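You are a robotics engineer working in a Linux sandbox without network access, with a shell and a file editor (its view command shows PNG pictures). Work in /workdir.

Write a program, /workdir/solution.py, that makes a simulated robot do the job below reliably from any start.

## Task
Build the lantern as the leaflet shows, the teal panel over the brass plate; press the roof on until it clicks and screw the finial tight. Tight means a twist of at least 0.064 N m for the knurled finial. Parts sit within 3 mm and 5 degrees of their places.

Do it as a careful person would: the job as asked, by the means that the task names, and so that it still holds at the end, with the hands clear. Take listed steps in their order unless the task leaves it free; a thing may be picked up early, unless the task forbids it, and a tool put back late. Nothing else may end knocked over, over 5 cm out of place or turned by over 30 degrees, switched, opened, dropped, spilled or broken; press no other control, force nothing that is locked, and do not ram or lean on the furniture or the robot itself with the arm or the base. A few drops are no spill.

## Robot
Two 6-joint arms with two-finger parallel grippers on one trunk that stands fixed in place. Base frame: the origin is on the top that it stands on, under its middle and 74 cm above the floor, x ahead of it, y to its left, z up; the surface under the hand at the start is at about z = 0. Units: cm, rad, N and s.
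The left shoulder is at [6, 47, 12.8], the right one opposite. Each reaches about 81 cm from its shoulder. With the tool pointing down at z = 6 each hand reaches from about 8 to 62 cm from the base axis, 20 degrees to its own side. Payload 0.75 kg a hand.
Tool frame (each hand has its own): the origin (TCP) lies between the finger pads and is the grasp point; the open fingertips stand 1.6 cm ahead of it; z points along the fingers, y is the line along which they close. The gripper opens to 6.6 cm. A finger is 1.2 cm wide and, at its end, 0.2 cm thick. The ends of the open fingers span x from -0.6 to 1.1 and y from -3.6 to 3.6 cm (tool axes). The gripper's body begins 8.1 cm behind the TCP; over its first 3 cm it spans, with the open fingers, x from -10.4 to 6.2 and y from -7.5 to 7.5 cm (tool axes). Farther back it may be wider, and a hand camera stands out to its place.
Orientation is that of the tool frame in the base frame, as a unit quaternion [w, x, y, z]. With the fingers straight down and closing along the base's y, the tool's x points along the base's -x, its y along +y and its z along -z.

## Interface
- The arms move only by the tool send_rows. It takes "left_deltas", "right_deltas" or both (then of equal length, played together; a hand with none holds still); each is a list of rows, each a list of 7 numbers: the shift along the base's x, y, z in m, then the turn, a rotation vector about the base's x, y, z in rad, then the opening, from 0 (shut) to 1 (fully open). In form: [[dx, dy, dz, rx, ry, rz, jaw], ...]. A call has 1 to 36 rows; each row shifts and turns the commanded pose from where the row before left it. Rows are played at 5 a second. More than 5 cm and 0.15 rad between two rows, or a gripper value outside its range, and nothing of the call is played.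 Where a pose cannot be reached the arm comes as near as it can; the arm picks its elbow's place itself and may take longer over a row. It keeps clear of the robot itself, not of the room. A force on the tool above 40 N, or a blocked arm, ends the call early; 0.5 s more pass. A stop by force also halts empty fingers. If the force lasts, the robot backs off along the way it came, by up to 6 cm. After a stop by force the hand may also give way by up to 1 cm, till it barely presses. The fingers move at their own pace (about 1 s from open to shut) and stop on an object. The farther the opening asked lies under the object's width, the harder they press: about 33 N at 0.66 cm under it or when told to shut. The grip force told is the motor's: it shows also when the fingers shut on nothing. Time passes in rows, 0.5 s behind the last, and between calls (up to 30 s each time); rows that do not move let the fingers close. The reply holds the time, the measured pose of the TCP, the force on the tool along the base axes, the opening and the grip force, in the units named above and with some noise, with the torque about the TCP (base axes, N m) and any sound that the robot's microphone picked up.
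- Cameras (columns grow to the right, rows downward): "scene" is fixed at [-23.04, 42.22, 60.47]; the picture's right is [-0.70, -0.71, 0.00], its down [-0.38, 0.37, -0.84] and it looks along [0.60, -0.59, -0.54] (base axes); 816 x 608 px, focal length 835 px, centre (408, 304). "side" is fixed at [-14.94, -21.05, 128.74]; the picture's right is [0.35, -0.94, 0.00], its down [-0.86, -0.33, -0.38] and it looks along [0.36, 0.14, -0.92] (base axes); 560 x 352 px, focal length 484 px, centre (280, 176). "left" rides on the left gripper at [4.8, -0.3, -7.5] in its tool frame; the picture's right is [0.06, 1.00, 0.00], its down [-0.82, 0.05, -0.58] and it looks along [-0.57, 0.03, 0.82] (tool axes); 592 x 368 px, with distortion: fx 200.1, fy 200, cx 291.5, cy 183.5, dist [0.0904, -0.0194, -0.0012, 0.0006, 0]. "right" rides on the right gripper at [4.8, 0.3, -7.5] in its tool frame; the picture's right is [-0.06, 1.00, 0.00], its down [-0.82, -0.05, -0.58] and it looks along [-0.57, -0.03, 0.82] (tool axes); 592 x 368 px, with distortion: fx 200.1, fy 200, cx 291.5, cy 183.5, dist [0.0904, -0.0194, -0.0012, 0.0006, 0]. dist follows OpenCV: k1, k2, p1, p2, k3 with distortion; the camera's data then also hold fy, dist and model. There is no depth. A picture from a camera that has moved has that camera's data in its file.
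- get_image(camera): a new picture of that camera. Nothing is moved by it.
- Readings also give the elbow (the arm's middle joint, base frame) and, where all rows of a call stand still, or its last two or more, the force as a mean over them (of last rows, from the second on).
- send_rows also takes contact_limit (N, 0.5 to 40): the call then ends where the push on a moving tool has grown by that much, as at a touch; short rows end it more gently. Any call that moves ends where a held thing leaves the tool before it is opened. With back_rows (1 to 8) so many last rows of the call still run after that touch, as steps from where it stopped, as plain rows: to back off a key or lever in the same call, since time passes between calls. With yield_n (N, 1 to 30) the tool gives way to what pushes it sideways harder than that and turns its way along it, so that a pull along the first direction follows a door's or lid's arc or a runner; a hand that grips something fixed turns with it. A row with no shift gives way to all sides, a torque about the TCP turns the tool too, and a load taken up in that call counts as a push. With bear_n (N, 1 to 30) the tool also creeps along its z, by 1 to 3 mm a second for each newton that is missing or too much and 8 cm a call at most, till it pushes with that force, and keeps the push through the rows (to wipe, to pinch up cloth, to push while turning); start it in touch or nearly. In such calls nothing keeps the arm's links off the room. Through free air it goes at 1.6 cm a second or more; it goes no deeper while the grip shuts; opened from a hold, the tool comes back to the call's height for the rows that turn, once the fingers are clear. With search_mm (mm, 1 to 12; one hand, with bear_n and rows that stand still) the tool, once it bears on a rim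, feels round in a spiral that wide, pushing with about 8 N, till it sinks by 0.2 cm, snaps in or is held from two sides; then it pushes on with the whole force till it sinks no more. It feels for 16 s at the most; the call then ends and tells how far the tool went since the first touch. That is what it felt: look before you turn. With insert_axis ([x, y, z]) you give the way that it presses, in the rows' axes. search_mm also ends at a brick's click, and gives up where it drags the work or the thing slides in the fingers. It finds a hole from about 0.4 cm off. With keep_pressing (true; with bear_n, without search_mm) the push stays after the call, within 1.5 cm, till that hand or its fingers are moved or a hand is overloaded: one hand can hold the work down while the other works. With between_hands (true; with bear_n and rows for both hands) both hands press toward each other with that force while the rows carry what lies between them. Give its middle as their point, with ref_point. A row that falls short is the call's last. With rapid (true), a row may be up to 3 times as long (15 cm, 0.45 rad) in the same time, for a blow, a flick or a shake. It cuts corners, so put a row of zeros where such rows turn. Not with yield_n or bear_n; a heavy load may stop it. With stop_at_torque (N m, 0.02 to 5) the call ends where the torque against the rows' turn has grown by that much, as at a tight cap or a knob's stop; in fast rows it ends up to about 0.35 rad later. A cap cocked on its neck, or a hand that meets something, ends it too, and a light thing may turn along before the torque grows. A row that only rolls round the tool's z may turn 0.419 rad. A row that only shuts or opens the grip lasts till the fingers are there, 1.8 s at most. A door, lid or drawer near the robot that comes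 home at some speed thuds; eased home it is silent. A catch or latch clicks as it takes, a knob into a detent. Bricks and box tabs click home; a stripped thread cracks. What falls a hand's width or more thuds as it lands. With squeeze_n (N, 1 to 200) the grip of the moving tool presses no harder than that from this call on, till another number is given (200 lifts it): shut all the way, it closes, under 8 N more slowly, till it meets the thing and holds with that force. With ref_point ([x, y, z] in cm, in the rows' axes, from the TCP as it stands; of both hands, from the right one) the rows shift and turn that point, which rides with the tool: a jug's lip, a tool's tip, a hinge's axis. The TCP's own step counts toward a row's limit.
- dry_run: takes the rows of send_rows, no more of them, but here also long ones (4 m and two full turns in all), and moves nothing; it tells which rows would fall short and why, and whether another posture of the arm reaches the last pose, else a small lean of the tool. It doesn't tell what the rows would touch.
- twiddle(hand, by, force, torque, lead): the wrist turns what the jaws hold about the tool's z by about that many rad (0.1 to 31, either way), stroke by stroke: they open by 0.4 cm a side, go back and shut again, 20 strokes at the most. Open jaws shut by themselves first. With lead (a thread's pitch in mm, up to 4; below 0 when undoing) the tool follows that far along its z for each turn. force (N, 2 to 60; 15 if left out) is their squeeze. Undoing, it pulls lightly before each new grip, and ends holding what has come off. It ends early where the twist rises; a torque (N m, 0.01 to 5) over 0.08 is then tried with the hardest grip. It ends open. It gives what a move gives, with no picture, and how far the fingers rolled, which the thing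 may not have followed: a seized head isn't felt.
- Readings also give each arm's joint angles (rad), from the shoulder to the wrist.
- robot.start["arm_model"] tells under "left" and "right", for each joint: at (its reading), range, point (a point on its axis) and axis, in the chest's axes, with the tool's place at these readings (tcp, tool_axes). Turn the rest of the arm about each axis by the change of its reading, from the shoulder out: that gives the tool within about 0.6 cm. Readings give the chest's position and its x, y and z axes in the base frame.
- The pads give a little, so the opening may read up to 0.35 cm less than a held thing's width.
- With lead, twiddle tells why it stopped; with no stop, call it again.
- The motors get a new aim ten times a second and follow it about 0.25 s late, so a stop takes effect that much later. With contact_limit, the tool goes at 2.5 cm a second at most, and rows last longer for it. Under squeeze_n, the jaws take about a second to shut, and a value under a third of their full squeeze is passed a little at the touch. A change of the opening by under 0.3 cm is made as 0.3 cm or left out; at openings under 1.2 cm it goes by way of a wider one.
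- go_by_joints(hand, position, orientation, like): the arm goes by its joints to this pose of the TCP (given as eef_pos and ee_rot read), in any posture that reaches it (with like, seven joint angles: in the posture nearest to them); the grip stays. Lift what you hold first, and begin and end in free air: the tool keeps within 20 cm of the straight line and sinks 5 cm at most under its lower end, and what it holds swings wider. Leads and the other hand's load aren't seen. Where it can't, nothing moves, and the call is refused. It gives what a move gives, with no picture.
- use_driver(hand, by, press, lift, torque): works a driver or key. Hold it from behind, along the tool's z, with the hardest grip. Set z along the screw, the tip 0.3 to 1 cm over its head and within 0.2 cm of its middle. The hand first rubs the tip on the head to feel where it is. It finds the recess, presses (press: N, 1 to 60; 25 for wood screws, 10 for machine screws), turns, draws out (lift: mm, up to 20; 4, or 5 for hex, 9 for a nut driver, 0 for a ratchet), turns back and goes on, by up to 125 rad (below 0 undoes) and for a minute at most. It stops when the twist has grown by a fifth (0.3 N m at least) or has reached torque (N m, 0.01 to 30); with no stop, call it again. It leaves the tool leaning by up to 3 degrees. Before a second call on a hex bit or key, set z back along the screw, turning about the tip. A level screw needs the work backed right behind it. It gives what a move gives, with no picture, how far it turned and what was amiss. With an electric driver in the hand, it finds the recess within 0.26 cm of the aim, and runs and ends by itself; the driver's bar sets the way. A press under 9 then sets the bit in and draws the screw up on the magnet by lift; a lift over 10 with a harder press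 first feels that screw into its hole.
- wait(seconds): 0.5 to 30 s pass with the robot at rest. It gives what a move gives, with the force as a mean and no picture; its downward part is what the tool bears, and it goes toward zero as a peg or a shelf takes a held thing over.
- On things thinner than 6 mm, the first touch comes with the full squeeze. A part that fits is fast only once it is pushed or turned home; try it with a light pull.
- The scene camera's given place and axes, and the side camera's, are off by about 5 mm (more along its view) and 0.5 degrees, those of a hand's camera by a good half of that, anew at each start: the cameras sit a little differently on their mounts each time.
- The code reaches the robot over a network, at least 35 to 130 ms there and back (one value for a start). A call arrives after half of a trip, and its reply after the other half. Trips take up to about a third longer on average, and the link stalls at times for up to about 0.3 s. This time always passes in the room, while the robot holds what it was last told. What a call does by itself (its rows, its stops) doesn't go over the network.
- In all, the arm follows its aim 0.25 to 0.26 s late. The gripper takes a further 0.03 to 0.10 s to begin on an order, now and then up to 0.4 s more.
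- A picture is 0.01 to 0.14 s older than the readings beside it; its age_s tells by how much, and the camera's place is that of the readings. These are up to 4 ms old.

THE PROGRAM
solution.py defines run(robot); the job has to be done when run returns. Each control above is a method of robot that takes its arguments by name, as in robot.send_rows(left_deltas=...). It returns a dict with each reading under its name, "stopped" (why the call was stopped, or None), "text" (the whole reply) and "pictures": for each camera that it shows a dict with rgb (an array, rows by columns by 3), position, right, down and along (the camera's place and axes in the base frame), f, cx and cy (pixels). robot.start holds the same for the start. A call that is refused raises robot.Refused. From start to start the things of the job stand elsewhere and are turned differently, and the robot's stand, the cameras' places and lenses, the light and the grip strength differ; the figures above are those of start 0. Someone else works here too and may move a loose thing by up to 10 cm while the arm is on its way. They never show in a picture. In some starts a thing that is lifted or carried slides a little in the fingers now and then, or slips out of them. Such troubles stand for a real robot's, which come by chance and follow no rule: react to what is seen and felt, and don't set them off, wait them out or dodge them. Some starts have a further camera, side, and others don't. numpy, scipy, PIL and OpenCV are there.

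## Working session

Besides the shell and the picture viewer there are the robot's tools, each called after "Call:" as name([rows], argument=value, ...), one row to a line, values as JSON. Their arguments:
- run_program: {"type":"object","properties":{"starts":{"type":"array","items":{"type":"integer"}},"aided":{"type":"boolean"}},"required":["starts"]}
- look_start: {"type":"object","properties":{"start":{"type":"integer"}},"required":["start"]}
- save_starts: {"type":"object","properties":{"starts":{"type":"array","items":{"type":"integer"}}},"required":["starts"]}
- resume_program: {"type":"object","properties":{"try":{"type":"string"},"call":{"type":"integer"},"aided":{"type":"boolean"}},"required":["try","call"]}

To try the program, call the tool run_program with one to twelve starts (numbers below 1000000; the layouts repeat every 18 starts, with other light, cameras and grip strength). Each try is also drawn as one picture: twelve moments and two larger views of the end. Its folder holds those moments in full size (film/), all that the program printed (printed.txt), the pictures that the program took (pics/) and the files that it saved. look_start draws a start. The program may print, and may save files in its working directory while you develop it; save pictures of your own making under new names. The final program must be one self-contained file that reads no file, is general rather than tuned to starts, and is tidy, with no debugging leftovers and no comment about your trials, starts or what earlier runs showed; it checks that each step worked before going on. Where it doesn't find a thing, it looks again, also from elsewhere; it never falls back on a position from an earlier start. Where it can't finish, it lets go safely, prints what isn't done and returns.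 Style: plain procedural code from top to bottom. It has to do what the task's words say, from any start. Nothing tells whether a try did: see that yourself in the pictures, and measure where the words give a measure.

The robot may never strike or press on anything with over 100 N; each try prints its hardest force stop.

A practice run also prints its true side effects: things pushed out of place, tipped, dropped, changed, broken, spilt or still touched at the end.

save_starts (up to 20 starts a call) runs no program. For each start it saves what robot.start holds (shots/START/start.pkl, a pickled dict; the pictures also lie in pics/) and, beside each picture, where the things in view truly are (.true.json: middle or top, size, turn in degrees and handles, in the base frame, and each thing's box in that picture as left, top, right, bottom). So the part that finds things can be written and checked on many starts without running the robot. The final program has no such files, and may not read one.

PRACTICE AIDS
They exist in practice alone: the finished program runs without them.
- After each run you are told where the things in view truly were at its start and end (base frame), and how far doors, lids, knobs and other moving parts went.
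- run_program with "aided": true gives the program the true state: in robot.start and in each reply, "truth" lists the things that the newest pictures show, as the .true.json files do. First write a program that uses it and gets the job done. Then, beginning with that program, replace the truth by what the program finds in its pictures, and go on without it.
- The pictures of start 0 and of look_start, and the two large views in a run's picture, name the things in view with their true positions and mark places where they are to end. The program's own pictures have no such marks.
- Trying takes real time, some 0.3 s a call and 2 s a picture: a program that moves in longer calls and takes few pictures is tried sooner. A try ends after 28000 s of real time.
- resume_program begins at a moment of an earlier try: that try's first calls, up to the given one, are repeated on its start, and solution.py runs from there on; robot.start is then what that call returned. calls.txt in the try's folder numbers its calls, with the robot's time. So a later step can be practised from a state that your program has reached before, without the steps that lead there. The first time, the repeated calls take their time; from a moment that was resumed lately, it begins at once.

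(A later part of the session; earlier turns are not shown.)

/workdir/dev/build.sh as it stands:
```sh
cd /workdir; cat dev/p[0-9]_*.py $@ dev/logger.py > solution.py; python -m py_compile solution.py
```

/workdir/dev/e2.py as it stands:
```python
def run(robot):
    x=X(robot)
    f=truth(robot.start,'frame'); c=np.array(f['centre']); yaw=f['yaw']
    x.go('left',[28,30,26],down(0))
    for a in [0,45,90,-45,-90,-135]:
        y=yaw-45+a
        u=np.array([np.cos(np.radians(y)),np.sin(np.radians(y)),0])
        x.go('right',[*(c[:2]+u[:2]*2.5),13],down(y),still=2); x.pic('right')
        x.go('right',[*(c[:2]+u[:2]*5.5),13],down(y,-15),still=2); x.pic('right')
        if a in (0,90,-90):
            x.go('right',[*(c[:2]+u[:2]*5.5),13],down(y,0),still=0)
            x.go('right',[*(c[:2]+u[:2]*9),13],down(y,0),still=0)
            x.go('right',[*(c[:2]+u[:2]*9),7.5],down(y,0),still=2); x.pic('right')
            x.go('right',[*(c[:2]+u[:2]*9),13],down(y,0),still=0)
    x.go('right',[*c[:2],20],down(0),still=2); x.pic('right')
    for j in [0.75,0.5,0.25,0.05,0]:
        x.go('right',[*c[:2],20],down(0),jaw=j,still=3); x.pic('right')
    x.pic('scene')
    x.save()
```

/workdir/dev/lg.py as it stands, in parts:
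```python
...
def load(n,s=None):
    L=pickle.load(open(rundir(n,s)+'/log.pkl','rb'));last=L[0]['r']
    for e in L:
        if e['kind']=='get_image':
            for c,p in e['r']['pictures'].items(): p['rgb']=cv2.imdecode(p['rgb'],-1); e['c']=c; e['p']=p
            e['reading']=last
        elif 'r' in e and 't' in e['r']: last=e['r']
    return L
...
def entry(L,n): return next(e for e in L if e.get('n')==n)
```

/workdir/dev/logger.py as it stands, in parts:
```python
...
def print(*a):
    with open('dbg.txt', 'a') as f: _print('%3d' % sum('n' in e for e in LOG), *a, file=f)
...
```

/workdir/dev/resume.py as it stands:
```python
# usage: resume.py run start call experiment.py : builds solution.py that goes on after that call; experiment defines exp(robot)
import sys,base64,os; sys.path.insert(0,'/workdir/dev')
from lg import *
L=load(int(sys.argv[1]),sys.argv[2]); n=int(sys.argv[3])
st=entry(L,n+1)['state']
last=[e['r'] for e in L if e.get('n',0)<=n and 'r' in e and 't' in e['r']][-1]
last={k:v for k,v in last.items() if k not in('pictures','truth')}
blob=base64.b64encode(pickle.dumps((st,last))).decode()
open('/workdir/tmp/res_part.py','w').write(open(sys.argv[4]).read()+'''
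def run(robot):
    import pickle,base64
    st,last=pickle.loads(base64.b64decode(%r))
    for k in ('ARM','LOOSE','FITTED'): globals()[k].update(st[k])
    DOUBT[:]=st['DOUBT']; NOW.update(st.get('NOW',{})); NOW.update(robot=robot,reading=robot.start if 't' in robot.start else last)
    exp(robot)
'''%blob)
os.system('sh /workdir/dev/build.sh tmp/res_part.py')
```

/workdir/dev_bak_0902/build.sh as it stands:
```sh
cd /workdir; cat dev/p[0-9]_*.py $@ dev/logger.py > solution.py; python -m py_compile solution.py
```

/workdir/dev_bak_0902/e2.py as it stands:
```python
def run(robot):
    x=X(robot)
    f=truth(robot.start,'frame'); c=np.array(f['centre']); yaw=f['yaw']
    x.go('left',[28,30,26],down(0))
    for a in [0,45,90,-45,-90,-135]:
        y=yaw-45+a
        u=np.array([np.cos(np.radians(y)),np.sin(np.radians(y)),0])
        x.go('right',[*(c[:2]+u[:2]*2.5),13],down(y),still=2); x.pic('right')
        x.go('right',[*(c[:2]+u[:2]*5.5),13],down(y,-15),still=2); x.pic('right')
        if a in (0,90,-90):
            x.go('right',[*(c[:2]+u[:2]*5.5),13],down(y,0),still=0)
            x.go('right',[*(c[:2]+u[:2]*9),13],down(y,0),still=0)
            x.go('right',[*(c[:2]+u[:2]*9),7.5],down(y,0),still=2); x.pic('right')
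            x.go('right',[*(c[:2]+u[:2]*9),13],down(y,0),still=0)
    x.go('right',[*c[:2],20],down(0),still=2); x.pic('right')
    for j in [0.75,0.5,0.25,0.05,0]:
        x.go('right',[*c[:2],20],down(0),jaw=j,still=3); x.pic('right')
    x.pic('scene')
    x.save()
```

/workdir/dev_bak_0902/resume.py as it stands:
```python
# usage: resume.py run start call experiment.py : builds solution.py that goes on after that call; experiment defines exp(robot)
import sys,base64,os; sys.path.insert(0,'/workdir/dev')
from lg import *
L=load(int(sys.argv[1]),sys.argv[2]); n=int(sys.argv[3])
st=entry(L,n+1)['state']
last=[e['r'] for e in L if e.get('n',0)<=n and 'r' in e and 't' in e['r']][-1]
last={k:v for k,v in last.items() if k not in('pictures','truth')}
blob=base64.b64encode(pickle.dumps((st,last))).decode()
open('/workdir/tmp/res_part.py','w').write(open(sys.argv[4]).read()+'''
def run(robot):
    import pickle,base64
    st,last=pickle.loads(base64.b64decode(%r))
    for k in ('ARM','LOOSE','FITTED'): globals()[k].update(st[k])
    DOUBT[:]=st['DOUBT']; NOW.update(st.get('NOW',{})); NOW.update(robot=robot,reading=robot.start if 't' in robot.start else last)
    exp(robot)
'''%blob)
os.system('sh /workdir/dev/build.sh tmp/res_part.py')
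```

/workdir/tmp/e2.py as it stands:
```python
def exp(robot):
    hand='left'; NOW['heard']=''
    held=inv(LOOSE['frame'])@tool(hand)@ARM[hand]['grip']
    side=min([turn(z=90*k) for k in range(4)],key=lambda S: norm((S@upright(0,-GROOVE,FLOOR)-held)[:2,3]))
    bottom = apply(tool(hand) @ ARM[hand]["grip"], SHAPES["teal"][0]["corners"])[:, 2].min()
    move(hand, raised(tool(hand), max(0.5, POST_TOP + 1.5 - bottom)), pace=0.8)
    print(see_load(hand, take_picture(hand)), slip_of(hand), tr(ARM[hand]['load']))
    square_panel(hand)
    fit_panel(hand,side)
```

```bash
cd /workdir; cut -c1-170 runs/030_start16/dbg.txt
```

```text
  2 True [ 0.01  0.05 -0.42  0.01 -0.11  0.  ] T(0.19 3.46) z11.4 y-2 t18 F[16.2, -0.1] -43 t0
  9   squared [-0.28  0.   -0.  ] [0.03 0.   6.7 ] believed [13.11 20.48  3.95] [([12.4, 20.3, 4.0], 0)]
 15   hover 2 True [-0.09 -0.07 -0.11] grip [-0.03  0.03  6.69] T(-0.23 3.48) z9.9 y-1 t8 F[16.2, -0.1] -43 t0
 17   lower [ 0.01 -0.12  0.29] T(-0.44 3.55) z9.2 y-1 t8 F[16.2, -0.1] -43 t0
 22   lower [-0.01 -0.11  0.03] T(0.05 3.47) z5.3 y-1 t1 F[16.2, -0.1] -43 t0
 27   left brown [-0.   -0.08  0.03] [1.   0.31] T(0.05 3.47) z1.6 y0 t0 F[16.2, -0.1] -43 t0
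```

```bash
cd /workdir; python dev/resume.py 29 16 141 tmp/e2.py
```

```text
(no output)
```

Call:
resume_program(try="029_start16", call=141, aided=true)

```text
start 16: the program ran to its end; ended at 263 s after 34 calls; force stops 0; side effects: none; picture: runs/031_start16/film.png
truly, at the start (base frame, cm): lantern frame middle [30.1, -1.8, 4.8], turned -4.0 degrees; teal lantern panel middle [38.0, 21.5, 4.5], turned -90.0 degrees; pink lantern panel middle [27.7, 21.5, 4.5], turned -90.0 degrees; brown lantern panel middle [42.7, 21.4, 4.5], turned -90.0 degrees; gold lantern panel middle [32.7, 21.5, 4.5], turned -90.0 degrees; battery candle middle [26.7, -23.4, 3.9], turned -91.0 degrees; lantern roof middle [36.6, -30.6, 3.2], turned -91.0 degrees; knurled finial middle [26.1, -32.4, 2.1], turned -91.0 degrees; panel tray middle [35.4, 21.5, 0.9], turned -90.0 degrees; lantern tray middle [32.1, -29.5, 0.6], turned -91.0 degrees; fretwork lantern leaflet middle [60.4, -4.5, 13.3], turned -90.0 degrees; pink t-shirt middle [31.5, 50.7, 2.2], its own corners (two of the hem, then the upper outer ends) [[33.8, 45.7, 0.3], [30.9, 51.1, 0.2], [37.7, 54.0, 0.1], [20.0, 46.3, 0.2]], the middle of its top edge [28.0, 55.2, 0.2], 22% lying open
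truly, at the end (base frame, cm): lantern frame middle [16.2, -0.1, 4.8], turned -43.0 degrees; teal lantern panel middle [13.8, -2.6, 5.6], turned -43.0 degrees; pink lantern panel middle [18.8, -2.4, 5.6], turned 47.0 degrees; brown lantern panel middle [18.6, 2.4, 5.6], turned -43.0 degrees; gold lantern panel middle [32.7, 21.5, 4.5], turned -90.0 degrees; battery candle middle [16.2, 0.0, 5.0], turned -51.0 degrees; lantern roof middle [36.6, -30.6, 3.2], turned -91.0 degrees; knurled finial middle [26.1, -32.4, 2.1], turned -91.0 degrees; lantern tray middle [32.1, -29.5, 0.6], turned -91.0 degrees; panel tray middle [35.4, 21.5, 0.9], turned -90.0 degrees; fretwork lantern leaflet middle [60.4, -4.5, 13.3], turned -90.0 degrees
real 40 s, cpu 4 s
```

```bash
cd /workdir; cut -c1-170 runs/031_start16/dbg.txt
```

```text
  2 True [ 0.01  0.01 -0.81 -0.   -0.14 -0.  ] T(-0.23 3.62) z11.4 y0 t35 F[16.2, -0.1] -43 t0
  8   squared [1.96 0.   0.3 ] [2.22 0.   6.86] believed [13.03 22.74  3.66] [([12.2, 22.9, 4.0], 0)]
 12   squared [ 0.12  0.   -0.  ] [0.56 0.   6.76] believed [12.96 22.86  3.95] [([12.2, 22.9, 4.0], 0)]
 22   hover 4 True [ 0.01 -0.01  0.06] grip [0.58 0.04 6.75] T(-0.37 3.48) z10.1 y0 t8 F[16.2, -0.1] -43 t0
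 24   lower [-0.04 -0.01  0.05] T(-0.45 3.41) z9.1 y0 t8 F[16.2, -0.1] -43 t0
 29   lower [-0.02 -0.02 -0.04] T(0.05 3.47) z5.5 y0 t1 F[16.2, -0.1] -43 t0
 34   left brown [ 0.   -0.08 -0.01] [1.   0.33] T(0.05 3.47) z1.6 y0 t0 F[16.2, -0.1] -43 t0
```

```bash
cd /workdir; sh dev/build.sh; cp -r dev dev_bak_1000
```

```text
(no output)
```

Call:
run_program(starts=[36,37,38,39,40,41,42,43,44,45,46,47])

```text
start 36: the program ran to its end; ended at 550 s after 333 calls; force stops 0; side effects: none; picture: runs/032_start36/film.png
truly, at the start (base frame, cm): lantern frame middle [26.9, -8.7, 4.8], turned 23.0 degrees; teal lantern panel middle [36.8, 16.5, 4.5], turned -98.0 degrees; pink lantern panel middle [26.6, 17.9, 4.5], turned -98.0 degrees; brown lantern panel middle [41.5, 15.9, 4.5], turned -98.0 degrees; gold lantern panel middle [31.6, 17.3, 4.5], turned -98.0 degrees; battery candle middle [27.1, -28.5, 3.9], turned -87.0 degrees; lantern roof middle [37.5, -34.9, 3.2], turned -87.0 degrees; knurled finial middle [27.1, -37.5, 2.1], turned -87.0 degrees; lantern tray middle [32.9, -34.2, 0.6], turned -87.0 degrees; panel tray middle [34.2, 16.9, 0.9], turned -98.0 degrees; fretwork lantern leaflet middle [59.8, -5.7, 13.3], turned -90.0 degrees
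truly, at the end (base frame, cm): lantern frame middle [15.0, 0.9, 4.8], turned 27.0 degrees; teal lantern panel middle [16.5, -2.2, 5.6], turned 27.0 degrees; pink lantern panel middle [18.1, 2.5, 5.6], turned -63.0 degrees; brown lantern panel middle [13.4, 4.0, 5.6], turned 27.0 degrees; gold lantern panel middle [11.9, -0.6, 5.6], turned -63.0 degrees; battery candle middle [14.9, 0.9, 5.0], turned -62.0 degrees; lantern roof middle [15.0, 0.9, 11.6], turned -64.0 degrees; knurled finial middle [15.0, 0.9, 14.9], turned 98.0 degrees; lantern tray middle [32.9, -34.2, 0.6], turned -87.0 degrees; panel tray middle [34.2, 16.9, 0.9], turned -98.0 degrees; pink t-shirt middle [31.5, 50.7, 2.2], its own corners (two of the hem, then the upper outer ends) [[33.8, 45.6, 0.3], [30.9, 51.1, 0.2], [37.7, 53.9, 0.1], [20.0, 46.3, 0.2]], the middle of its top edge [28.0, 55.2, 0.2], 22% lying open; fretwork lantern leaflet middle [59.8, -5.7, 13.3], turned -90.0 degrees
The lantern is built.
real 440 s, cpu 39 s

start 37: the program ran to its end; ended at 506 s after 324 calls; force stops 0; side effects: none; picture: runs/032_start37/film.png
truly, at the start (base frame, cm): lantern frame middle [29.9, -2.0, 4.8], turned -14.0 degrees; teal lantern panel middle [36.4, 24.1, 4.5], turned -95.0 degrees; pink lantern panel middle [26.2, 25.0, 4.5], turned -95.0 degrees; brown lantern panel middle [41.1, 23.7, 4.5], turned -95.0 degrees; gold lantern panel middle [31.2, 24.5, 4.5], turned -95.0 degrees; battery candle middle [28.9, -18.4, 3.9], turned -87.0 degrees; lantern roof middle [39.2, -24.9, 3.2], turned -87.0 degrees; knurled finial middle [28.8, -27.4, 2.1], turned -87.0 degrees; panel tray middle [33.8, 24.3, 0.9], turned -95.0 degrees; lantern tray middle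 [34.7, -24.1, 0.6], turned -87.0 degrees; fretwork lantern leaflet middle [60.5, -0.8, 13.3], turned -92.0 degrees; pink t-shirt middle [31.5, 50.7, 2.2], its own corners (two of the hem, then the upper outer ends) [[33.8, 45.6, 0.3], [30.9, 51.1, 0.2], [37.7, 53.9, 0.1], [20.0, 46.3, 0.2]], the middle of its top edge [28.0, 55.2, 0.2], 22% lying open
truly, at the end (base frame, cm): lantern frame middle [15.9, 0.6, 4.8], turned -48.0 degrees; teal lantern panel middle [13.3, -1.6, 5.6], turned -48.0 degrees; pink lantern panel middle [18.2, -1.9, 5.6], turned 42.0 degrees; brown lantern panel middle [18.5, 2.9, 5.6], turned -48.0 degrees; gold lantern panel middle [13.6, 3.2, 5.6], turned 42.0 degrees; battery candle middle [15.9, 0.7, 5.0], turned -42.0 degrees; lantern roof middle [15.9, 0.7, 11.6], turned -48.0 degrees; knurled finial middle [15.9, 0.7, 14.9], turned 122.0 degrees; lantern tray middle [34.7, -24.1, 0.6], turned -87.0 degrees; panel tray middle [33.6, 24.3, 0.9], turned -95.0 degrees; pink t-shirt middle [31.5, 50.7, 2.2], its own corners (two of the hem, then the upper outer ends) [[33.8, 45.6, 0.3], [30.9, 51.1, 0.2], [37.7, 53.9, 0.1], [20.0, 46.3, 0.2]], the middle of its top edge [28.0, 55.2, 0.2], 22% lying open; fretwork lantern leaflet middle [60.5, -0.8, 13.3], turned -92.0 degrees
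The lantern is built.
real 407 s, cpu 34 s

start 38: the program ran to its end; ended at 550 s after 379 calls; force stops 0; side effects: none; picture: runs/032_start38/film.png
truly, at the start (base frame, cm): lantern frame middle [28.4, -5.2, 4.8], turned -155.0 degrees; teal lantern panel middle [38.3, 19.7, 4.5], turned -90.0 degrees; pink lantern panel middle [28.0, 19.7, 4.5], turned -90.0 degrees; brown lantern panel middle [43.0, 19.8, 4.5], turned -90.0 degrees; gold lantern panel middle [33.0, 19.7, 4.5], turned -90.0 degrees; battery candle middle [28.2, -29.1, 3.9], turned -85.0 degrees; lantern roof middle [38.8, -35.1, 3.2], turned -85.0 degrees; knurled finial middle [28.6, -38.1, 2.1], turned -85.0 degrees; panel tray middle [35.6, 19.7, 0.9], turned -90.0 degrees; lantern tray middle [34.3, -34.6, 0.6], turned -85.0 degrees; fretwork lantern leaflet middle [59.6, -10.2, 13.3], turned -90.0 degrees; pink t-shirt middle [31.5, 45.7, 2.2], its own corners (two of the hem, then the upper outer ends) [[33.8, 40.6, 0.3], [30.9, 46.1, 0.2], [37.7, 48.9, 0.1], [20.0, 41.3, 0.2]], the middle of its top edge [28.0, 50.2, 0.2], 22% lying open
truly, at the end (base frame, cm): lantern frame middle [15.8, -0.7, 4.8], turned -137.0 degrees; teal lantern panel middle [13.5, 1.7, 5.6], turned 43.0 degrees; pink lantern panel middle [13.4, -3.1, 5.6], turned -47.0 degrees; brown lantern panel middle [18.2, -3.3, 5.6], turned 43.0 degrees; gold lantern panel middle [18.4, 1.5, 5.6], turned -47.0 degrees; battery candle middle [15.9, -0.8, 5.0], turned -42.0 degrees; lantern roof middle [15.9, -0.8, 11.6], turned -47.0 degrees; knurled finial middle [15.9, -0.8, 14.9], turned 135.0 degrees; lantern tray middle [34.3, -34.6, 0.6], turned -85.0 degrees; panel tray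 middle [35.5, 19.7, 0.9], turned -90.0 degrees; pink t-shirt middle [31.5, 45.7, 2.2], its own corners (two of the hem, then the upper outer ends) [[33.8, 40.6, 0.3], [30.9, 46.1, 0.2], [37.7, 48.9, 0.1], [20.0, 41.3, 0.2]], the middle of its top edge [28.0, 50.2, 0.2], 22% lying open; fretwork lantern leaflet middle [59.6, -10.2, 13.3], turned -90.0 degrees
The lantern is built.
real 451 s, cpu 41 s

start 39: the program ran to its end; ended at 467 s after 291 calls; force stops 0; side effects: none; picture: runs/032_start39/film.png
truly, at the start (base frame, cm): lantern frame middle [32.4, 1.5, 4.8], turned 88.0 degrees; teal lantern panel middle [37.1, 24.1, 4.5], turned -92.0 degrees; pink lantern panel middle [26.8, 24.5, 4.5], turned -92.0 degrees; brown lantern panel middle [41.8, 23.9, 4.5], turned -92.0 degrees; gold lantern panel middle [31.8, 24.3, 4.5], turned -92.0 degrees; battery candle middle [30.0, -17.1, 3.9], turned -91.0 degrees; lantern roof middle [39.9, -24.2, 3.2], turned -91.0 degrees; knurled finial middle [29.3, -26.1, 2.1], turned -91.0 degrees; lantern tray middle [35.4, -23.2, 0.6], turned -91.0 degrees; panel tray middle [34.5, 24.2, 0.9], turned -92.0 degrees; fretwork lantern leaflet middle [61.1, 14.4, 13.3], turned -91.0 degrees
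truly, at the end (base frame, cm): lantern frame middle [16.5, 0.6, 4.8], turned 15.0 degrees; teal lantern panel middle [17.3, -2.7, 5.6], turned 15.0 degrees; pink lantern panel middle [19.8, 1.5, 5.6], turned -75.0 degrees; brown lantern panel middle [15.6, 3.9, 5.6], turned 15.0 degrees; gold lantern panel middle [13.1, -0.3, 5.6], turned -75.0 degrees; battery candle middle [16.5, 0.6, 5.0], turned -78.0 degrees; lantern roof middle [16.5, 0.6, 11.6], turned -75.0 degrees; knurled finial middle [16.5, 0.6, 14.9], turned 101.0 degrees; lantern tray middle [35.4, -23.2, 0.6], turned -91.0 degrees; panel tray middle [34.6, 24.2, 0.9], turned -92.0 degrees; fretwork lantern leaflet middle [61.1, 14.4, 13.3], turned -91.0 degrees; pink t-shirt middle [31.5, 60.7, 2.2], its own corners (two of the hem, then the upper outer ends) [[33.8, 55.7, 0.3], [30.9, 61.1, 0.2], [37.7, 64.0, 0.1], [20.0, 56.3, 0.2]], the middle of its top edge [28.0, 65.2, 0.2], 22% lying open
The lantern is built.
real 371 s, cpu 29 s

start 40: the program ran to its end; ended at 494 s after 305 calls; force stops 0; side effects: none; picture: runs/032_start40/film.png
truly, at the start (base frame, cm): lantern frame middle [26.0, 0.7, 4.8], turned 66.0 degrees; teal lantern panel middle [37.9, 23.0, 4.5], turned -91.0 degrees; pink lantern panel middle [27.6, 23.1, 4.5], turned -91.0 degrees; brown lantern panel middle [42.6, 22.9, 4.5], turned -91.0 degrees; gold lantern panel middle [32.6, 23.0, 4.5], turned -91.0 degrees; battery candle middle [28.6, -21.1, 3.9], turned -84.0 degrees; lantern roof middle [39.2, -27.1, 3.2], turned -84.0 degrees; knurled finial middle [28.9, -30.1, 2.1], turned -84.0 degrees; panel tray middle [35.3, 23.0, 0.9], turned -91.0 degrees; lantern tray middle [34.6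, -26.6, 0.6], turned -84.0 degrees; fretwork lantern leaflet middle [61.6, -5.0, 13.3], turned -90.0 degrees; pink t-shirt middle [31.5, 50.7, 2.2], its own corners (two of the hem, then the upper outer ends) [[33.8, 45.7, 0.3], [30.9, 51.1, 0.2], [37.7, 54.0, 0.1], [20.0, 46.3, 0.2]], the middle of its top edge [28.0, 55.2, 0.2], 22% lying open
truly, at the end (base frame, cm): lantern frame middle [15.4, -0.2, 4.8], turned 34.0 degrees; teal lantern panel middle [17.3, -3.0, 5.6], turned 34.0 degrees; pink lantern panel middle [18.3, 1.7, 5.6], turned -56.0 degrees; brown lantern panel middle [13.5, 2.7, 5.6], turned 34.0 degrees; gold lantern panel middle [12.6, -2.1, 5.6], turned -56.0 degrees; battery candle middle [15.4, -0.2, 5.0], turned -47.0 degrees; lantern roof middle [15.4, -0.2, 11.6], turned -56.0 degrees; knurled finial middle [15.4, -0.2, 14.9], turned 132.0 degrees; lantern tray middle [34.6, -26.6, 0.6], turned -84.0 degrees; panel tray middle [35.3, 23.0, 0.9], turned -91.0 degrees; pink t-shirt middle [31.5, 50.7, 2.2], its own corners (two of the hem, then the upper outer ends) [[33.8, 45.7, 0.3], [30.9, 51.1, 0.2], [37.7, 54.0, 0.1], [20.0, 46.3, 0.2]], the middle of its top edge [28.0, 55.2, 0.2], 22% lying open; fretwork lantern leaflet middle [61.6, -5.0, 13.3], turned -90.0 degrees
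The lantern is built.
real 378 s, cpu 31 s

start 41: the program ran to its end; ended at 499 s after 311 calls; force stops 0; side effects: none; picture: runs/032_start41/film.png
truly, at the start (base frame, cm): lantern frame middle [30.5, 0.4, 4.8], turned -15.0 degrees; teal lantern panel middle [36.2, 24.4, 4.5], turned -98.0 degrees; pink lantern panel middle [26.0, 25.9, 4.5], turned -98.0 degrees; brown lantern panel middle [40.9, 23.7, 4.5], turned -98.0 degrees; gold lantern panel middle [31.0, 25.1, 4.5], turned -98.0 degrees; battery candle middle [27.4, -17.6, 3.9], turned -80.0 degrees; lantern roof middle [38.4, -22.8, 3.2], turned -80.0 degrees; knurled finial middle [28.4, -26.5, 2.1], turned -80.0 degrees; panel tray middle [33.6, 24.7, 0.9], turned -98.0 degrees; lantern tray middle [33.8, -22.6, 0.6], turned -80.0 degrees; fretwork lantern leaflet middle [60.7, -2.4, 13.3], turned -87.0 degrees; pink t-shirt middle [31.5, 50.7, 2.2], its own corners (two of the hem, then the upper outer ends) [[33.8, 45.7, 0.3], [30.9, 51.1, 0.2], [37.7, 54.0, 0.1], [20.0, 46.3, 0.2]], the middle of its top edge [28.0, 55.2, 0.2], 22% lying open
truly, at the end (base frame, cm): lantern frame middle [15.3, 1.7, 4.8], turned -82.0 degrees; teal lantern panel middle [11.9, 1.2, 5.6], turned -83.0 degrees; pink lantern panel middle [15.8, -1.7, 5.6], turned 8.0 degrees; brown lantern panel middle [18.7, 2.1, 5.6], turned -82.0 degrees; gold lantern panel middle [14.9, 5.1, 5.6], turned 8.0 degrees; battery candle middle [15.3, 1.6, 5.0], turned -74.0 degrees; lantern roof middle [15.3, 1.7, 11.6], turned -82.0 degrees; knurled finial middle [15.3, 1.7, 14.9], turned 105.0 degrees; panel tray middle [33.5, 24.8, 0.9], turned -98.0 degrees; lantern tray middle [33.8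, -22.6, 0.6], turned -80.0 degrees; pink t-shirt middle [31.5, 50.7, 2.2], its own corners (two of the hem, then the upper outer ends) [[33.8, 45.7, 0.3], [30.9, 51.1, 0.2], [37.7, 54.0, 0.1], [20.0, 46.3, 0.2]], the middle of its top edge [28.0, 55.2, 0.2], 22% lying open; fretwork lantern leaflet middle [60.7, -2.4, 13.3], turned -87.0 degrees
The lantern is built.
real 380 s, cpu 30 s

start 42: the program ran to its end; ended at 516 s after 315 calls; force stops 0; side effects: none; picture: runs/032_start42/film.png
truly, at the start (base frame, cm): lantern frame middle [34.2, -6.3, 4.8], turned 104.0 degrees; teal lantern panel middle [36.4, 19.2, 4.5], turned -95.0 degrees; pink lantern panel middle [26.1, 20.1, 4.5], turned -95.0 degrees; brown lantern panel middle [41.1, 18.8, 4.5], turned -95.0 degrees; gold lantern panel middle [31.1, 19.6, 4.5], turned -95.0 degrees; battery candle middle [27.0, -26.2, 3.9], turned -86.0 degrees; lantern roof middle [37.5, -32.4, 3.2], turned -86.0 degrees; knurled finial middle [27.2, -35.2, 2.1], turned -86.0 degrees; panel tray middle [33.7, 19.4, 0.9], turned -95.0 degrees; fretwork lantern leaflet middle [59.9, -9.3, 13.3], turned -89.0 degrees; lantern tray middle [33.0, -31.8, 0.6], turned -86.0 degrees; pink t-shirt middle [31.5, 45.7, 2.2], its own corners (two of the hem, then the upper outer ends) [[33.8, 40.6, 0.3], [30.9, 46.1, 0.2], [37.7, 48.9, 0.1], [20.0, 41.3, 0.2]], the middle of its top edge [28.0, 50.2, 0.2], 22% lying open
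truly, at the end (base frame, cm): lantern frame middle [15.3, 0.7, 4.8], turned 131.0 degrees; teal lantern panel middle [17.9, 2.9, 5.6], turned -49.0 degrees; pink lantern panel middle [13.0, 3.3, 5.6], turned 41.0 degrees; brown lantern panel middle [12.7, -1.6, 5.6], turned -49.0 degrees; gold lantern panel middle [17.5, -1.9, 5.6], turned 41.0 degrees; battery candle middle [15.3, 0.7, 5.0], turned -44.0 degrees; lantern roof middle [15.3, 0.7, 11.6], turned -49.0 degrees; knurled finial middle [15.3, 0.7, 14.9], turned 121.0 degrees; lantern tray middle [33.0, -31.8, 0.6], turned -86.0 degrees; panel tray middle [33.7, 19.4, 0.9], turned -95.0 degrees; pink t-shirt middle [31.5, 45.7, 2.2], its own corners (two of the hem, then the upper outer ends) [[33.8, 40.6, 0.3], [30.9, 46.1, 0.2], [37.7, 48.9, 0.1], [20.0, 41.3, 0.2]], the middle of its top edge [28.0, 50.2, 0.2], 22% lying open; fretwork lantern leaflet middle [59.9, -9.3, 13.3], turned -89.0 degrees
The lantern is built.
real 396 s, cpu 31 s

start 43: the program ran to its end; ended at 230 s after 150 calls; force stops 0; side effects: none; picture: runs/032_start43/film.png
truly, at the start (base frame, cm): lantern frame middle [26.7, 2.6, 4.8], turned -37.0 degrees; teal lantern panel middle [36.9, 27.4, 4.5], turned -86.0 degrees; pink lantern panel middle [26.7, 26.6, 4.5], turned -86.0 degrees; brown lantern panel middle [41.6, 27.7, 4.5], turned -86.0 degrees; gold lantern panel middle [31.7, 26.9, 4.5], turned -86.0 degrees; battery candle middle [28.6, -16.1, 3.9], turned -94.0 degrees; lantern roof middle [38.1, -23.8, 3.2], turned -94.0 degrees; knurled finial middle [27.4, -25.0, 2.1], turned -94.0 degrees; lantern tray middle [33.6, -22.4, 0.6], turned -94.0 degrees; panel tray middle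 [34.3, 27.1, 0.9], turned -86.0 degrees; fretwork lantern leaflet middle [60.3, 5.6, 13.3], turned -88.0 degrees
truly, at the end (base frame, cm): lantern frame middle [15.9, 0.8, 4.8], turned -48.0 degrees; teal lantern panel middle [13.3, -1.4, 5.6], turned -48.0 degrees; pink lantern panel middle [18.2, -1.7, 5.6], turned 42.0 degrees; brown lantern panel middle [41.6, 27.7, 4.5], turned -86.0 degrees; gold lantern panel middle [31.6, 26.9, 4.5], turned -86.0 degrees; battery candle middle [15.8, 0.9, 5.0], turned -50.0 degrees; lantern roof middle [38.1, -23.8, 3.2], turned -94.0 degrees; knurled finial middle [27.4, -25.0, 2.1], turned -94.0 degrees; panel tray middle [34.3, 27.1, 0.9], turned -86.0 degrees; lantern tray middle [33.6, -22.4, 0.6], turned -94.0 degrees; pink t-shirt middle [31.5, 60.7, 2.2], its own corners (two of the hem, then the upper outer ends) [[33.8, 55.7, 0.3], [30.9, 61.1, 0.2], [37.7, 64.0, 0.1], [20.0, 56.3, 0.2]], the middle of its top edge [28.0, 65.2, 0.2], 22% lying open; fretwork lantern leaflet middle [60.3, 5.6, 13.3], turned -88.0 degrees
Stopped: the brown can't be gripped. Not done: fitting the brown, fitting the gold, fitting the roof, fitting the finial, tightening the finial.
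real 171 s, cpu 19 s

start 44: the program ran to its end; ended at 217 s after 134 calls; force stops 0; side effects: none; picture: runs/032_start44/film.png
truly, at the start (base frame, cm): lantern frame middle [34.1, 4.1, 4.8], turned 127.0 degrees; teal lantern panel middle [37.0, 30.0, 4.5], turned -89.0 degrees; pink lantern panel middle [26.7, 29.9, 4.5], turned -89.0 degrees; brown lantern panel middle [41.7, 30.0, 4.5], turned -89.0 degrees; gold lantern panel middle [31.7, 29.9, 4.5], turned -89.0 degrees; battery candle middle [27.3, -18.0, 3.9], turned -80.0 degrees; lantern roof middle [38.4, -23.3, 3.2], turned -80.0 degrees; knurled finial middle [28.3, -27.0, 2.1], turned -80.0 degrees; lantern tray middle [33.8, -23.0, 0.6], turned -80.0 degrees; panel tray middle [34.4, 29.9, 0.9], turned -89.0 degrees; fretwork lantern leaflet middle [60.5, 3.1, 13.3], turned -93.0 degrees
truly, at the end (base frame, cm): lantern frame middle [37.3, 27.4, 6.4], turned 7.0 degrees; teal lantern panel middle [37.8, 24.1, 7.1], turned -173.0 degrees; pink lantern panel middle [17.2, 20.7, 0.2], turned -90.0 degrees; brown lantern panel middle [42.1, 30.0, 4.5], turned -89.0 degrees; gold lantern panel middle [31.2, 34.0, 5.3], turned -94.0 degrees; battery candle middle [37.3, 27.4, 6.5], turned -158.0 degrees; lantern roof middle [38.4, -23.3, 3.2], turned -80.0 degrees; knurled finial middle [28.3, -27.0, 2.1], turned -80.0 degrees; panel tray middle [34.4, 29.9, 0.9], turned -89.0 degrees; lantern tray middle [33.8, -23.0, 0.6], turned -80.0 degrees; pink t-shirt middle [31.5, 60.7, 2.2], its own corners (two of the hem, then the upper outer ends) [[33.8, 55.7, 0.3], [30.9, 61.1, 0.2], [37.7, 64.0, 0.1], [20.0, 56.3, 0.2]], the middle of its top edge [28.0,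 65.2, 0.2], 22% lying open; fretwork lantern leaflet middle [60.5, 3.1, 13.3], turned -93.0 degrees
Stopped: the frame isn't to be found. Not done: fitting the pink, fitting the brown, fitting the gold, fitting the roof, fitting the finial, tightening the finial.
real 195 s, cpu 32 s

start 45: the program ran to its end; ended at 587 s after 372 calls; force stops 0; side effects: none; picture: runs/032_start45/film.png
truly, at the start (base frame, cm): lantern frame middle [26.4, -7.3, 4.8], turned 46.0 degrees; teal lantern panel middle [36.9, 23.3, 4.5], turned -96.0 degrees; pink lantern panel middle [26.6, 24.3, 4.5], turned -96.0 degrees; brown lantern panel middle [41.6, 22.8, 4.5], turned -96.0 degrees; gold lantern panel middle [31.6, 23.8, 4.5], turned -96.0 degrees; battery candle middle [27.5, -28.5, 3.9], turned -88.0 degrees; lantern roof middle [37.7, -35.2, 3.2], turned -88.0 degrees; knurled finial middle [27.3, -37.6, 2.1], turned -88.0 degrees; panel tray middle [34.2, 23.6, 0.9], turned -96.0 degrees; fretwork lantern leaflet middle [60.0, -9.6, 13.3], turned -89.0 degrees; lantern tray middle [33.2, -34.4, 0.6], turned -88.0 degrees; pink t-shirt middle [31.5, 50.7, 2.2], its own corners (two of the hem, then the upper outer ends) [[33.8, 45.7, 0.3], [30.9, 51.1, 0.2], [37.7, 54.0, 0.1], [20.0, 46.3, 0.2]], the middle of its top edge [28.0, 55.2, 0.2], 22% lying open
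truly, at the end (base frame, cm): lantern frame middle [16.2, 0.8, 4.8], turned 16.0 degrees; teal lantern panel middle [17.1, -2.4, 5.6], turned 16.0 degrees; pink lantern panel middle [19.5, 1.8, 5.6], turned -74.0 degrees; brown lantern panel middle [15.3, 4.2, 5.6], turned 16.0 degrees; gold lantern panel middle [12.8, -0.1, 5.6], turned -74.0 degrees; battery candle middle [16.2, 0.9, 5.0], turned -73.0 degrees; lantern roof middle [16.2, 0.9, 11.6], turned -74.0 degrees; knurled finial middle [16.2, 0.9, 14.9], turned 137.0 degrees; lantern tray middle [33.2, -34.4, 0.6], turned -88.0 degrees; panel tray middle [34.3, 23.6, 0.9], turned -96.0 degrees; pink t-shirt middle [31.5, 50.7, 2.2], its own corners (two of the hem, then the upper outer ends) [[33.8, 45.7, 0.3], [30.9, 51.1, 0.2], [37.7, 54.0, 0.1], [20.0, 46.3, 0.2]], the middle of its top edge [28.0, 55.2, 0.2], 22% lying open; fretwork lantern leaflet middle [60.0, -9.6, 13.3], turned -89.0 degrees
The lantern is built.
real 457 s, cpu 43 s

start 46: the program ran to its end; ended at 484 s after 309 calls; force stops 0; side effects: none; picture: runs/032_start46/film.png
truly, at the start (base frame, cm): lantern frame middle [34.9, -9.0, 4.8], turned 22.0 degrees; teal lantern panel middle [36.4, 18.2, 4.5], turned -91.0 degrees; pink lantern panel middle [26.1, 18.4, 4.5], turned -91.0 degrees; brown lantern panel middle [41.1, 18.1, 4.5], turned -91.0 degrees; gold lantern panel middle [31.1, 18.3, 4.5], turned -91.0 degrees; battery candle middle [26.4, -27.2, 3.9], turned -88.0 degrees; lantern roof middle [36.6, -34.0, 3.2], turned -88.0 degrees; knurled finial middle [26.2, -36.2, 2.1], turned -88.0 degrees; panel tray middle [33.7, 18.2, 0.9], turned -91.0 degrees; lantern tray middle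 [32.1, -33.1, 0.6], turned -88.0 degrees; fretwork lantern leaflet middle [58.5, -2.9, 13.3], turned -88.0 degrees
truly, at the end (base frame, cm): lantern frame middle [16.6, 0.2, 4.8], turned 9.0 degrees; teal lantern panel middle [17.2, -3.2, 5.6], turned 9.0 degrees; pink lantern panel middle [20.0, 0.7, 5.6], turned -81.0 degrees; brown lantern panel middle [16.1, 3.6, 5.6], turned 9.0 degrees; gold lantern panel middle [13.2, -0.4, 5.6], turned -81.0 degrees; battery candle middle [16.7, 0.2, 5.0], turned -78.0 degrees; lantern roof middle [16.6, 0.2, 11.6], turned -81.0 degrees; knurled finial middle [16.6, 0.2, 14.9], turned 100.0 degrees; lantern tray middle [32.1, -33.1, 0.6], turned -88.0 degrees; panel tray middle [33.7, 18.2, 0.9], turned -91.0 degrees; fretwork lantern leaflet middle [58.5, -2.9, 13.3], turned -88.0 degrees
The lantern is built.
real 374 s, cpu 31 s

start 47: the program ran to its end; ended at 527 s after 345 calls; force stops 0; side effects: none; picture: runs/032_start47/film.png
truly, at the start (base frame, cm): lantern frame middle [34.3, -5.1, 4.8], turned 171.0 degrees; teal lantern panel middle [38.0, 20.4, 4.5], turned -90.0 degrees; pink lantern panel middle [27.7, 20.5, 4.5], turned -90.0 degrees; brown lantern panel middle [42.7, 20.3, 4.5], turned -90.0 degrees; gold lantern panel middle [32.7, 20.4, 4.5], turned -90.0 degrees; battery candle middle [27.1, -24.9, 3.9], turned -84.0 degrees; lantern roof middle [37.8, -30.9, 3.2], turned -84.0 degrees; knurled finial middle [27.5, -33.9, 2.1], turned -84.0 degrees; panel tray middle [35.4, 20.4, 0.9], turned -90.0 degrees; lantern tray middle [33.2, -30.3, 0.6], turned -84.0 degrees; fretwork lantern leaflet middle [60.7, -4.4, 13.3], turned -90.0 degrees; pink t-shirt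 middle [31.5, 50.7, 2.2], its own corners (two of the hem, then the upper outer ends) [[33.8, 45.7, 0.3], [30.9, 51.1, 0.2], [37.7, 54.0, 0.1], [20.0, 46.3, 0.2]], the middle of its top edge [28.0, 55.2, 0.2], 22% lying open
truly, at the end (base frame, cm): lantern frame middle [16.1, 1.6, 4.8], turned -171.0 degrees; teal lantern panel middle [15.5, 4.9, 5.6], turned 9.0 degrees; pink lantern panel middle [12.7, 1.0, 5.6], turned -81.0 degrees; brown lantern panel middle [16.6, -1.9, 5.6], turned 9.0 degrees; gold lantern panel middle [19.5, 2.1, 5.6], turned -81.0 degrees; battery candle middle [16.0, 1.5, 5.0], turned -72.0 degrees; lantern roof middle [16.1, 1.5, 11.6], turned -81.0 degrees; knurled finial middle [16.1, 1.5, 14.9], turned 105.0 degrees; lantern tray middle [33.2, -30.3, 0.6], turned -84.0 degrees; panel tray middle [35.4, 20.4, 0.9], turned -90.0 degrees; pink t-shirt middle [31.5, 50.7, 2.2], its own corners (two of the hem, then the upper outer ends) [[33.8, 45.7, 0.3], [30.9, 51.1, 0.2], [37.7, 54.0, 0.1], [20.0, 46.3, 0.2]], the middle of its top edge [28.0, 55.2, 0.2], 22% lying open; fretwork lantern leaflet middle [60.7, -4.4, 13.3], turned -90.0 degrees
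The lantern is built.
real 430 s, cpu 39 s
```

```bash
cd /workdir; cut -c1-150 runs/032_start43/dbg.txt | tail -n +8; echo; cut -c1-220 runs/032_start44/dbg.txt
cat > tmp/calls.py <<'EOF'
import sys; sys.path.insert(0,'/workdir/dev')
from lg import *
L=load(int(sys.argv[1]),sys.argv[2])
for n in range(int(sys.argv[3]),int(sys.argv[4])):
    e=entry(L,n); w=[x for x in e['where'] if x not in('call','send','run','<module>','build_in')][-3:]
    if e['kind']=='get_image': print(n,'pic',e['c'],w); continue
    h='left' if 'left_deltas' in e['args'] else 'right'; r=e['r']
    print(n,h[0],w,r[h+'_eef_pos'],'F',r[h+'_contact_force'],'w',r[h+'_width'],r[h+'_grasp_force'],'j%.2f'%e['args'][h+'_deltas'][-1][6],e['args'].get('squeeze_n',''))
EOF
```

```text
 48 teal attempt 0 off [0.04 0.   0.06] width 0.2
 53   hover 1 True [-0.08  0.02 -0.11] grip [0.55 0.04 6.76] 
 55   lower [-0.14 -0.18  0.25] 
 60   lower [-0.04 -0.08  0.01] 
 65   left teal [ 0.   -0.04  0.03] [1.   0.32] 
 73 pink attempt 0 off [-0.06  0.07 -0.02] width 0.2
 86   hover 5 True [ 0.1  -0.   -0.26] grip [0.33 0.03 6.68] 
 88   lower [-0.04 -0.09  0.2 ] 
 93   lower [0.04 0.01 0.14] 
 98   left pink [ 0.   -0.06  0.04] [1.   0.32] 

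 10 frame attempt 0 off [ 0.06 -0.05 -0.39] width 1.38
 17 frame at [16.52 -0.16  0.  ] 44.9 True
 33 candle attempt 1 off [ 0.04 -0.03 -0.19] width 3.65
 38   hover 1 True [ 0.16  0.01 -0.1 ] grip [ 0.35 -0.    4.2 ] 
 42   hover 1 True [ 0.05  0.1  -0.02] grip [ 0.35 -0.01  4.2 ] 
 44   lower [-0.02  0.06  0.19] 
 47   left candle [-0.    0.02 -0.02] [0.95 1.  ] 
 62 teal attempt 0 off [-0.02  0.01  0.13] width 0.19
 69   hover 2 True [ 0.13 -0.05 -0.19] grip [0.33 0.05 6.71] 
 71   lower [-0.03 -0.05 -0.21] 
 76   lower [ 0.06 -0.11 -0.16] 
 82   left teal [ 0.    0.03 -0.02] [1.   0.33] 
 97 pink attempt 0 off [-0.03 -0.14  0.02] width 0.19
106   hover 3 True [-0.02 -0.01 -0.1 ] grip [0.41 0.   6.45] 
108   lower [0.07 0.03 0.71] 
110 frame lost
```

```bash
cd /workdir; python tmp/calls.py 32 44 69 112 | cut -c1-170; grep -n . runs/032_start44/calls.txt | sed -n 80,84p | cut -c1-200
```

```text
69 pic left ['fit_panel', 'hover', 'take_picture']
70 l ['lower', 'carry', 'move'] [18.3, 2.99, 16.18] F [1.0, 1.8, -1.8] w 0.19 28.9 j0.00 
71 pic left ['fit_panel', 'lower', 'take_picture']
72 l ['fit_panel', 'set_opening'] [18.32, 2.89, 16.2] F [2.0, -3.6, -0.4] w 0.26 3.6 j0.00 2.0
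73 l ['fit_panel', 'carry', 'move'] [18.9, 2.45, 14.47] F [-0.9, 1.6, -1.4] w 0.26 3.5 j0.00 
74 l ['fit_panel', 'set_opening'] [18.9, 2.44, 14.49] F [-1.5, 6.1, -2.9] w 0.19 28.9 j0.00 200
75 l ['lower', 'carry', 'move'] [18.99, 2.32, 12.33] F [1.8, -6.5, 2.1] w 0.19 28.8 j0.00 
76 pic left ['fit_panel', 'lower', 'take_picture']
77 l ['fit_panel', 'set_opening'] [18.98, 2.28, 12.34] F [2.1, -8.1, 2.7] w 0.26 3.9 j0.00 2.0
78 l ['fit_panel', 'carry', 'move'] [19.01, 2.3, 8.38] F [0.8, -4.4, 1.4] w 0.29 2.6 j0.00 
79 l ['leave', 'let_go', 'move'] [18.94, 2.36, 8.38] F [-0.1, 1.3, -0.8] w 0.29 2.4 j0.00 
80 l ['leave', 'let_go', 'set_opening'] [18.89, 2.35, 8.39] F [1.6, -5.9, 1.3] w 1.79 0.0 j0.27 200
81 l ['leave', 'let_go', 'move'] [18.84, 2.45, 12.54] F [1.3, 0.6, -0.9] w 1.79 0.2 j0.27 
82 pic left ['fit_panel', 'leave', 'take_picture']
83 l ['look_around', 'travel', 'move'] [32.5, 23.62, 24.25] F [1.6, -2.4, 0.8] w 6.59 0.1 j1.00 
84 pic left ['find', 'look_around', 'take_picture']
85 l ['look_around', 'travel', 'move'] [22.47, 20.91, 23.93] F [2.7, -1.1, -0.6] w 6.59 0.0 j1.00 
86 pic left ['find', 'look_around', 'take_picture']
87 l ['look_around', 'travel', 'move'] [41.38, 24.01, 24.11] F [-6.2, 4.5, -5.2] w 6.59 0.2 j1.00 
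88 pic left ['find', 'look_around', 'take_picture']
89 l ['look_around', 'travel', 'move'] [34.57, 32.57, 24.14] F [5.1, -3.3, 2.4] w 6.59 0.0 j1.00 
90 pic left ['find', 'look_around', 'take_picture']
91 l ['line_up', 'travel', 'move'] [29.8, 29.68, 12.49] F [-0.3, 0.9, -1.2] w 2.4 0.0 j0.36 
92 pic left ['take', 'line_up', 'take_picture']
93 l ['take', 'line_up', 'move'] [26.42, 29.49, 11.28] F [3.3, -2.0, 1.8] w 2.4 0.1 j0.36 
94 pic left ['take', 'line_up', 'take_picture']
95 l ['take', 'settle', 'move'] [26.28, 29.55, 7.29] F [0.7, 0.6, 1.1] w 2.4 0.0 j0.36 
96 l ['take', 'settle', 'move'] [26.56, 29.6, 7.32] F [3.7, -2.1, 1.2] w 2.4 0.1 j0.36 
97 l ['take', 'set_opening'] [26.49, 29.52, 7.28] F [-0.9, 1.2, 0.1] w 0.19 28.6 j0.00 200
98 l ['move'] [26.25, 29.59, 9.74] F [-0.4, -0.1, -2.0] w 0.19 29.2 j0.00 
99 l ['fit_panel', 'travel', 'move'] [13.66, 2.43, 17.74] F [-0.9, 7.8, -4.6] w 0.19 28.5 j0.00 
100 pic left ['fit_panel', 'hover', 'take_picture']
101 l ['hover', 'carry', 'move'] [13.55, 2.36, 16.91] F [-0.3, 2.6, -1.4] w 0.19 29.4 j0.00 
102 pic left ['fit_panel', 'hover', 'take_picture']
103 l ['hover', 'carry', 'move'] [13.55, 2.51, 16.87] F [1.5, -5.8, 7.2] w 0.19 28.7 j0.00 
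104 pic left ['fit_panel', 'hover', 'take_picture']
105 l ['hover', 'carry', 'move'] [13.4, 2.39, 16.9] F [1.1, 0.7, -0.1] w 0.19 29.2 j0.00 
106 pic left ['fit_panel', 'hover', 'take_picture']
107 l ['lower', 'carry', 'move'] [13.41, 2.36, 16.23] F [0.5, 1.0, 2.6] w 0.19 28.7 j0.00 
108 pic left ['fit_panel', 'lower', 'take_picture']
109 l ['fit_panel', 'travel', 'move'] [13.29, 2.49, 17.02] F [-1.2, 9.8, -6.5] w 0.19 29.2 j0.00 
110 pic left ['fit_panel', 'hover', 'take_picture']
111 l ['look_around', 'travel', 'move'] [17.71, 3.04, 24.0] F [0.6, -5.0, -0.4] w 0.19 28.7 j0.00 
80:80 131.1 s send_rows
81:81 132.9 s send_rows
82:82 133.0 s get_image
83:83 136.2 s send_rows
84:84 136.3 s get_image
```

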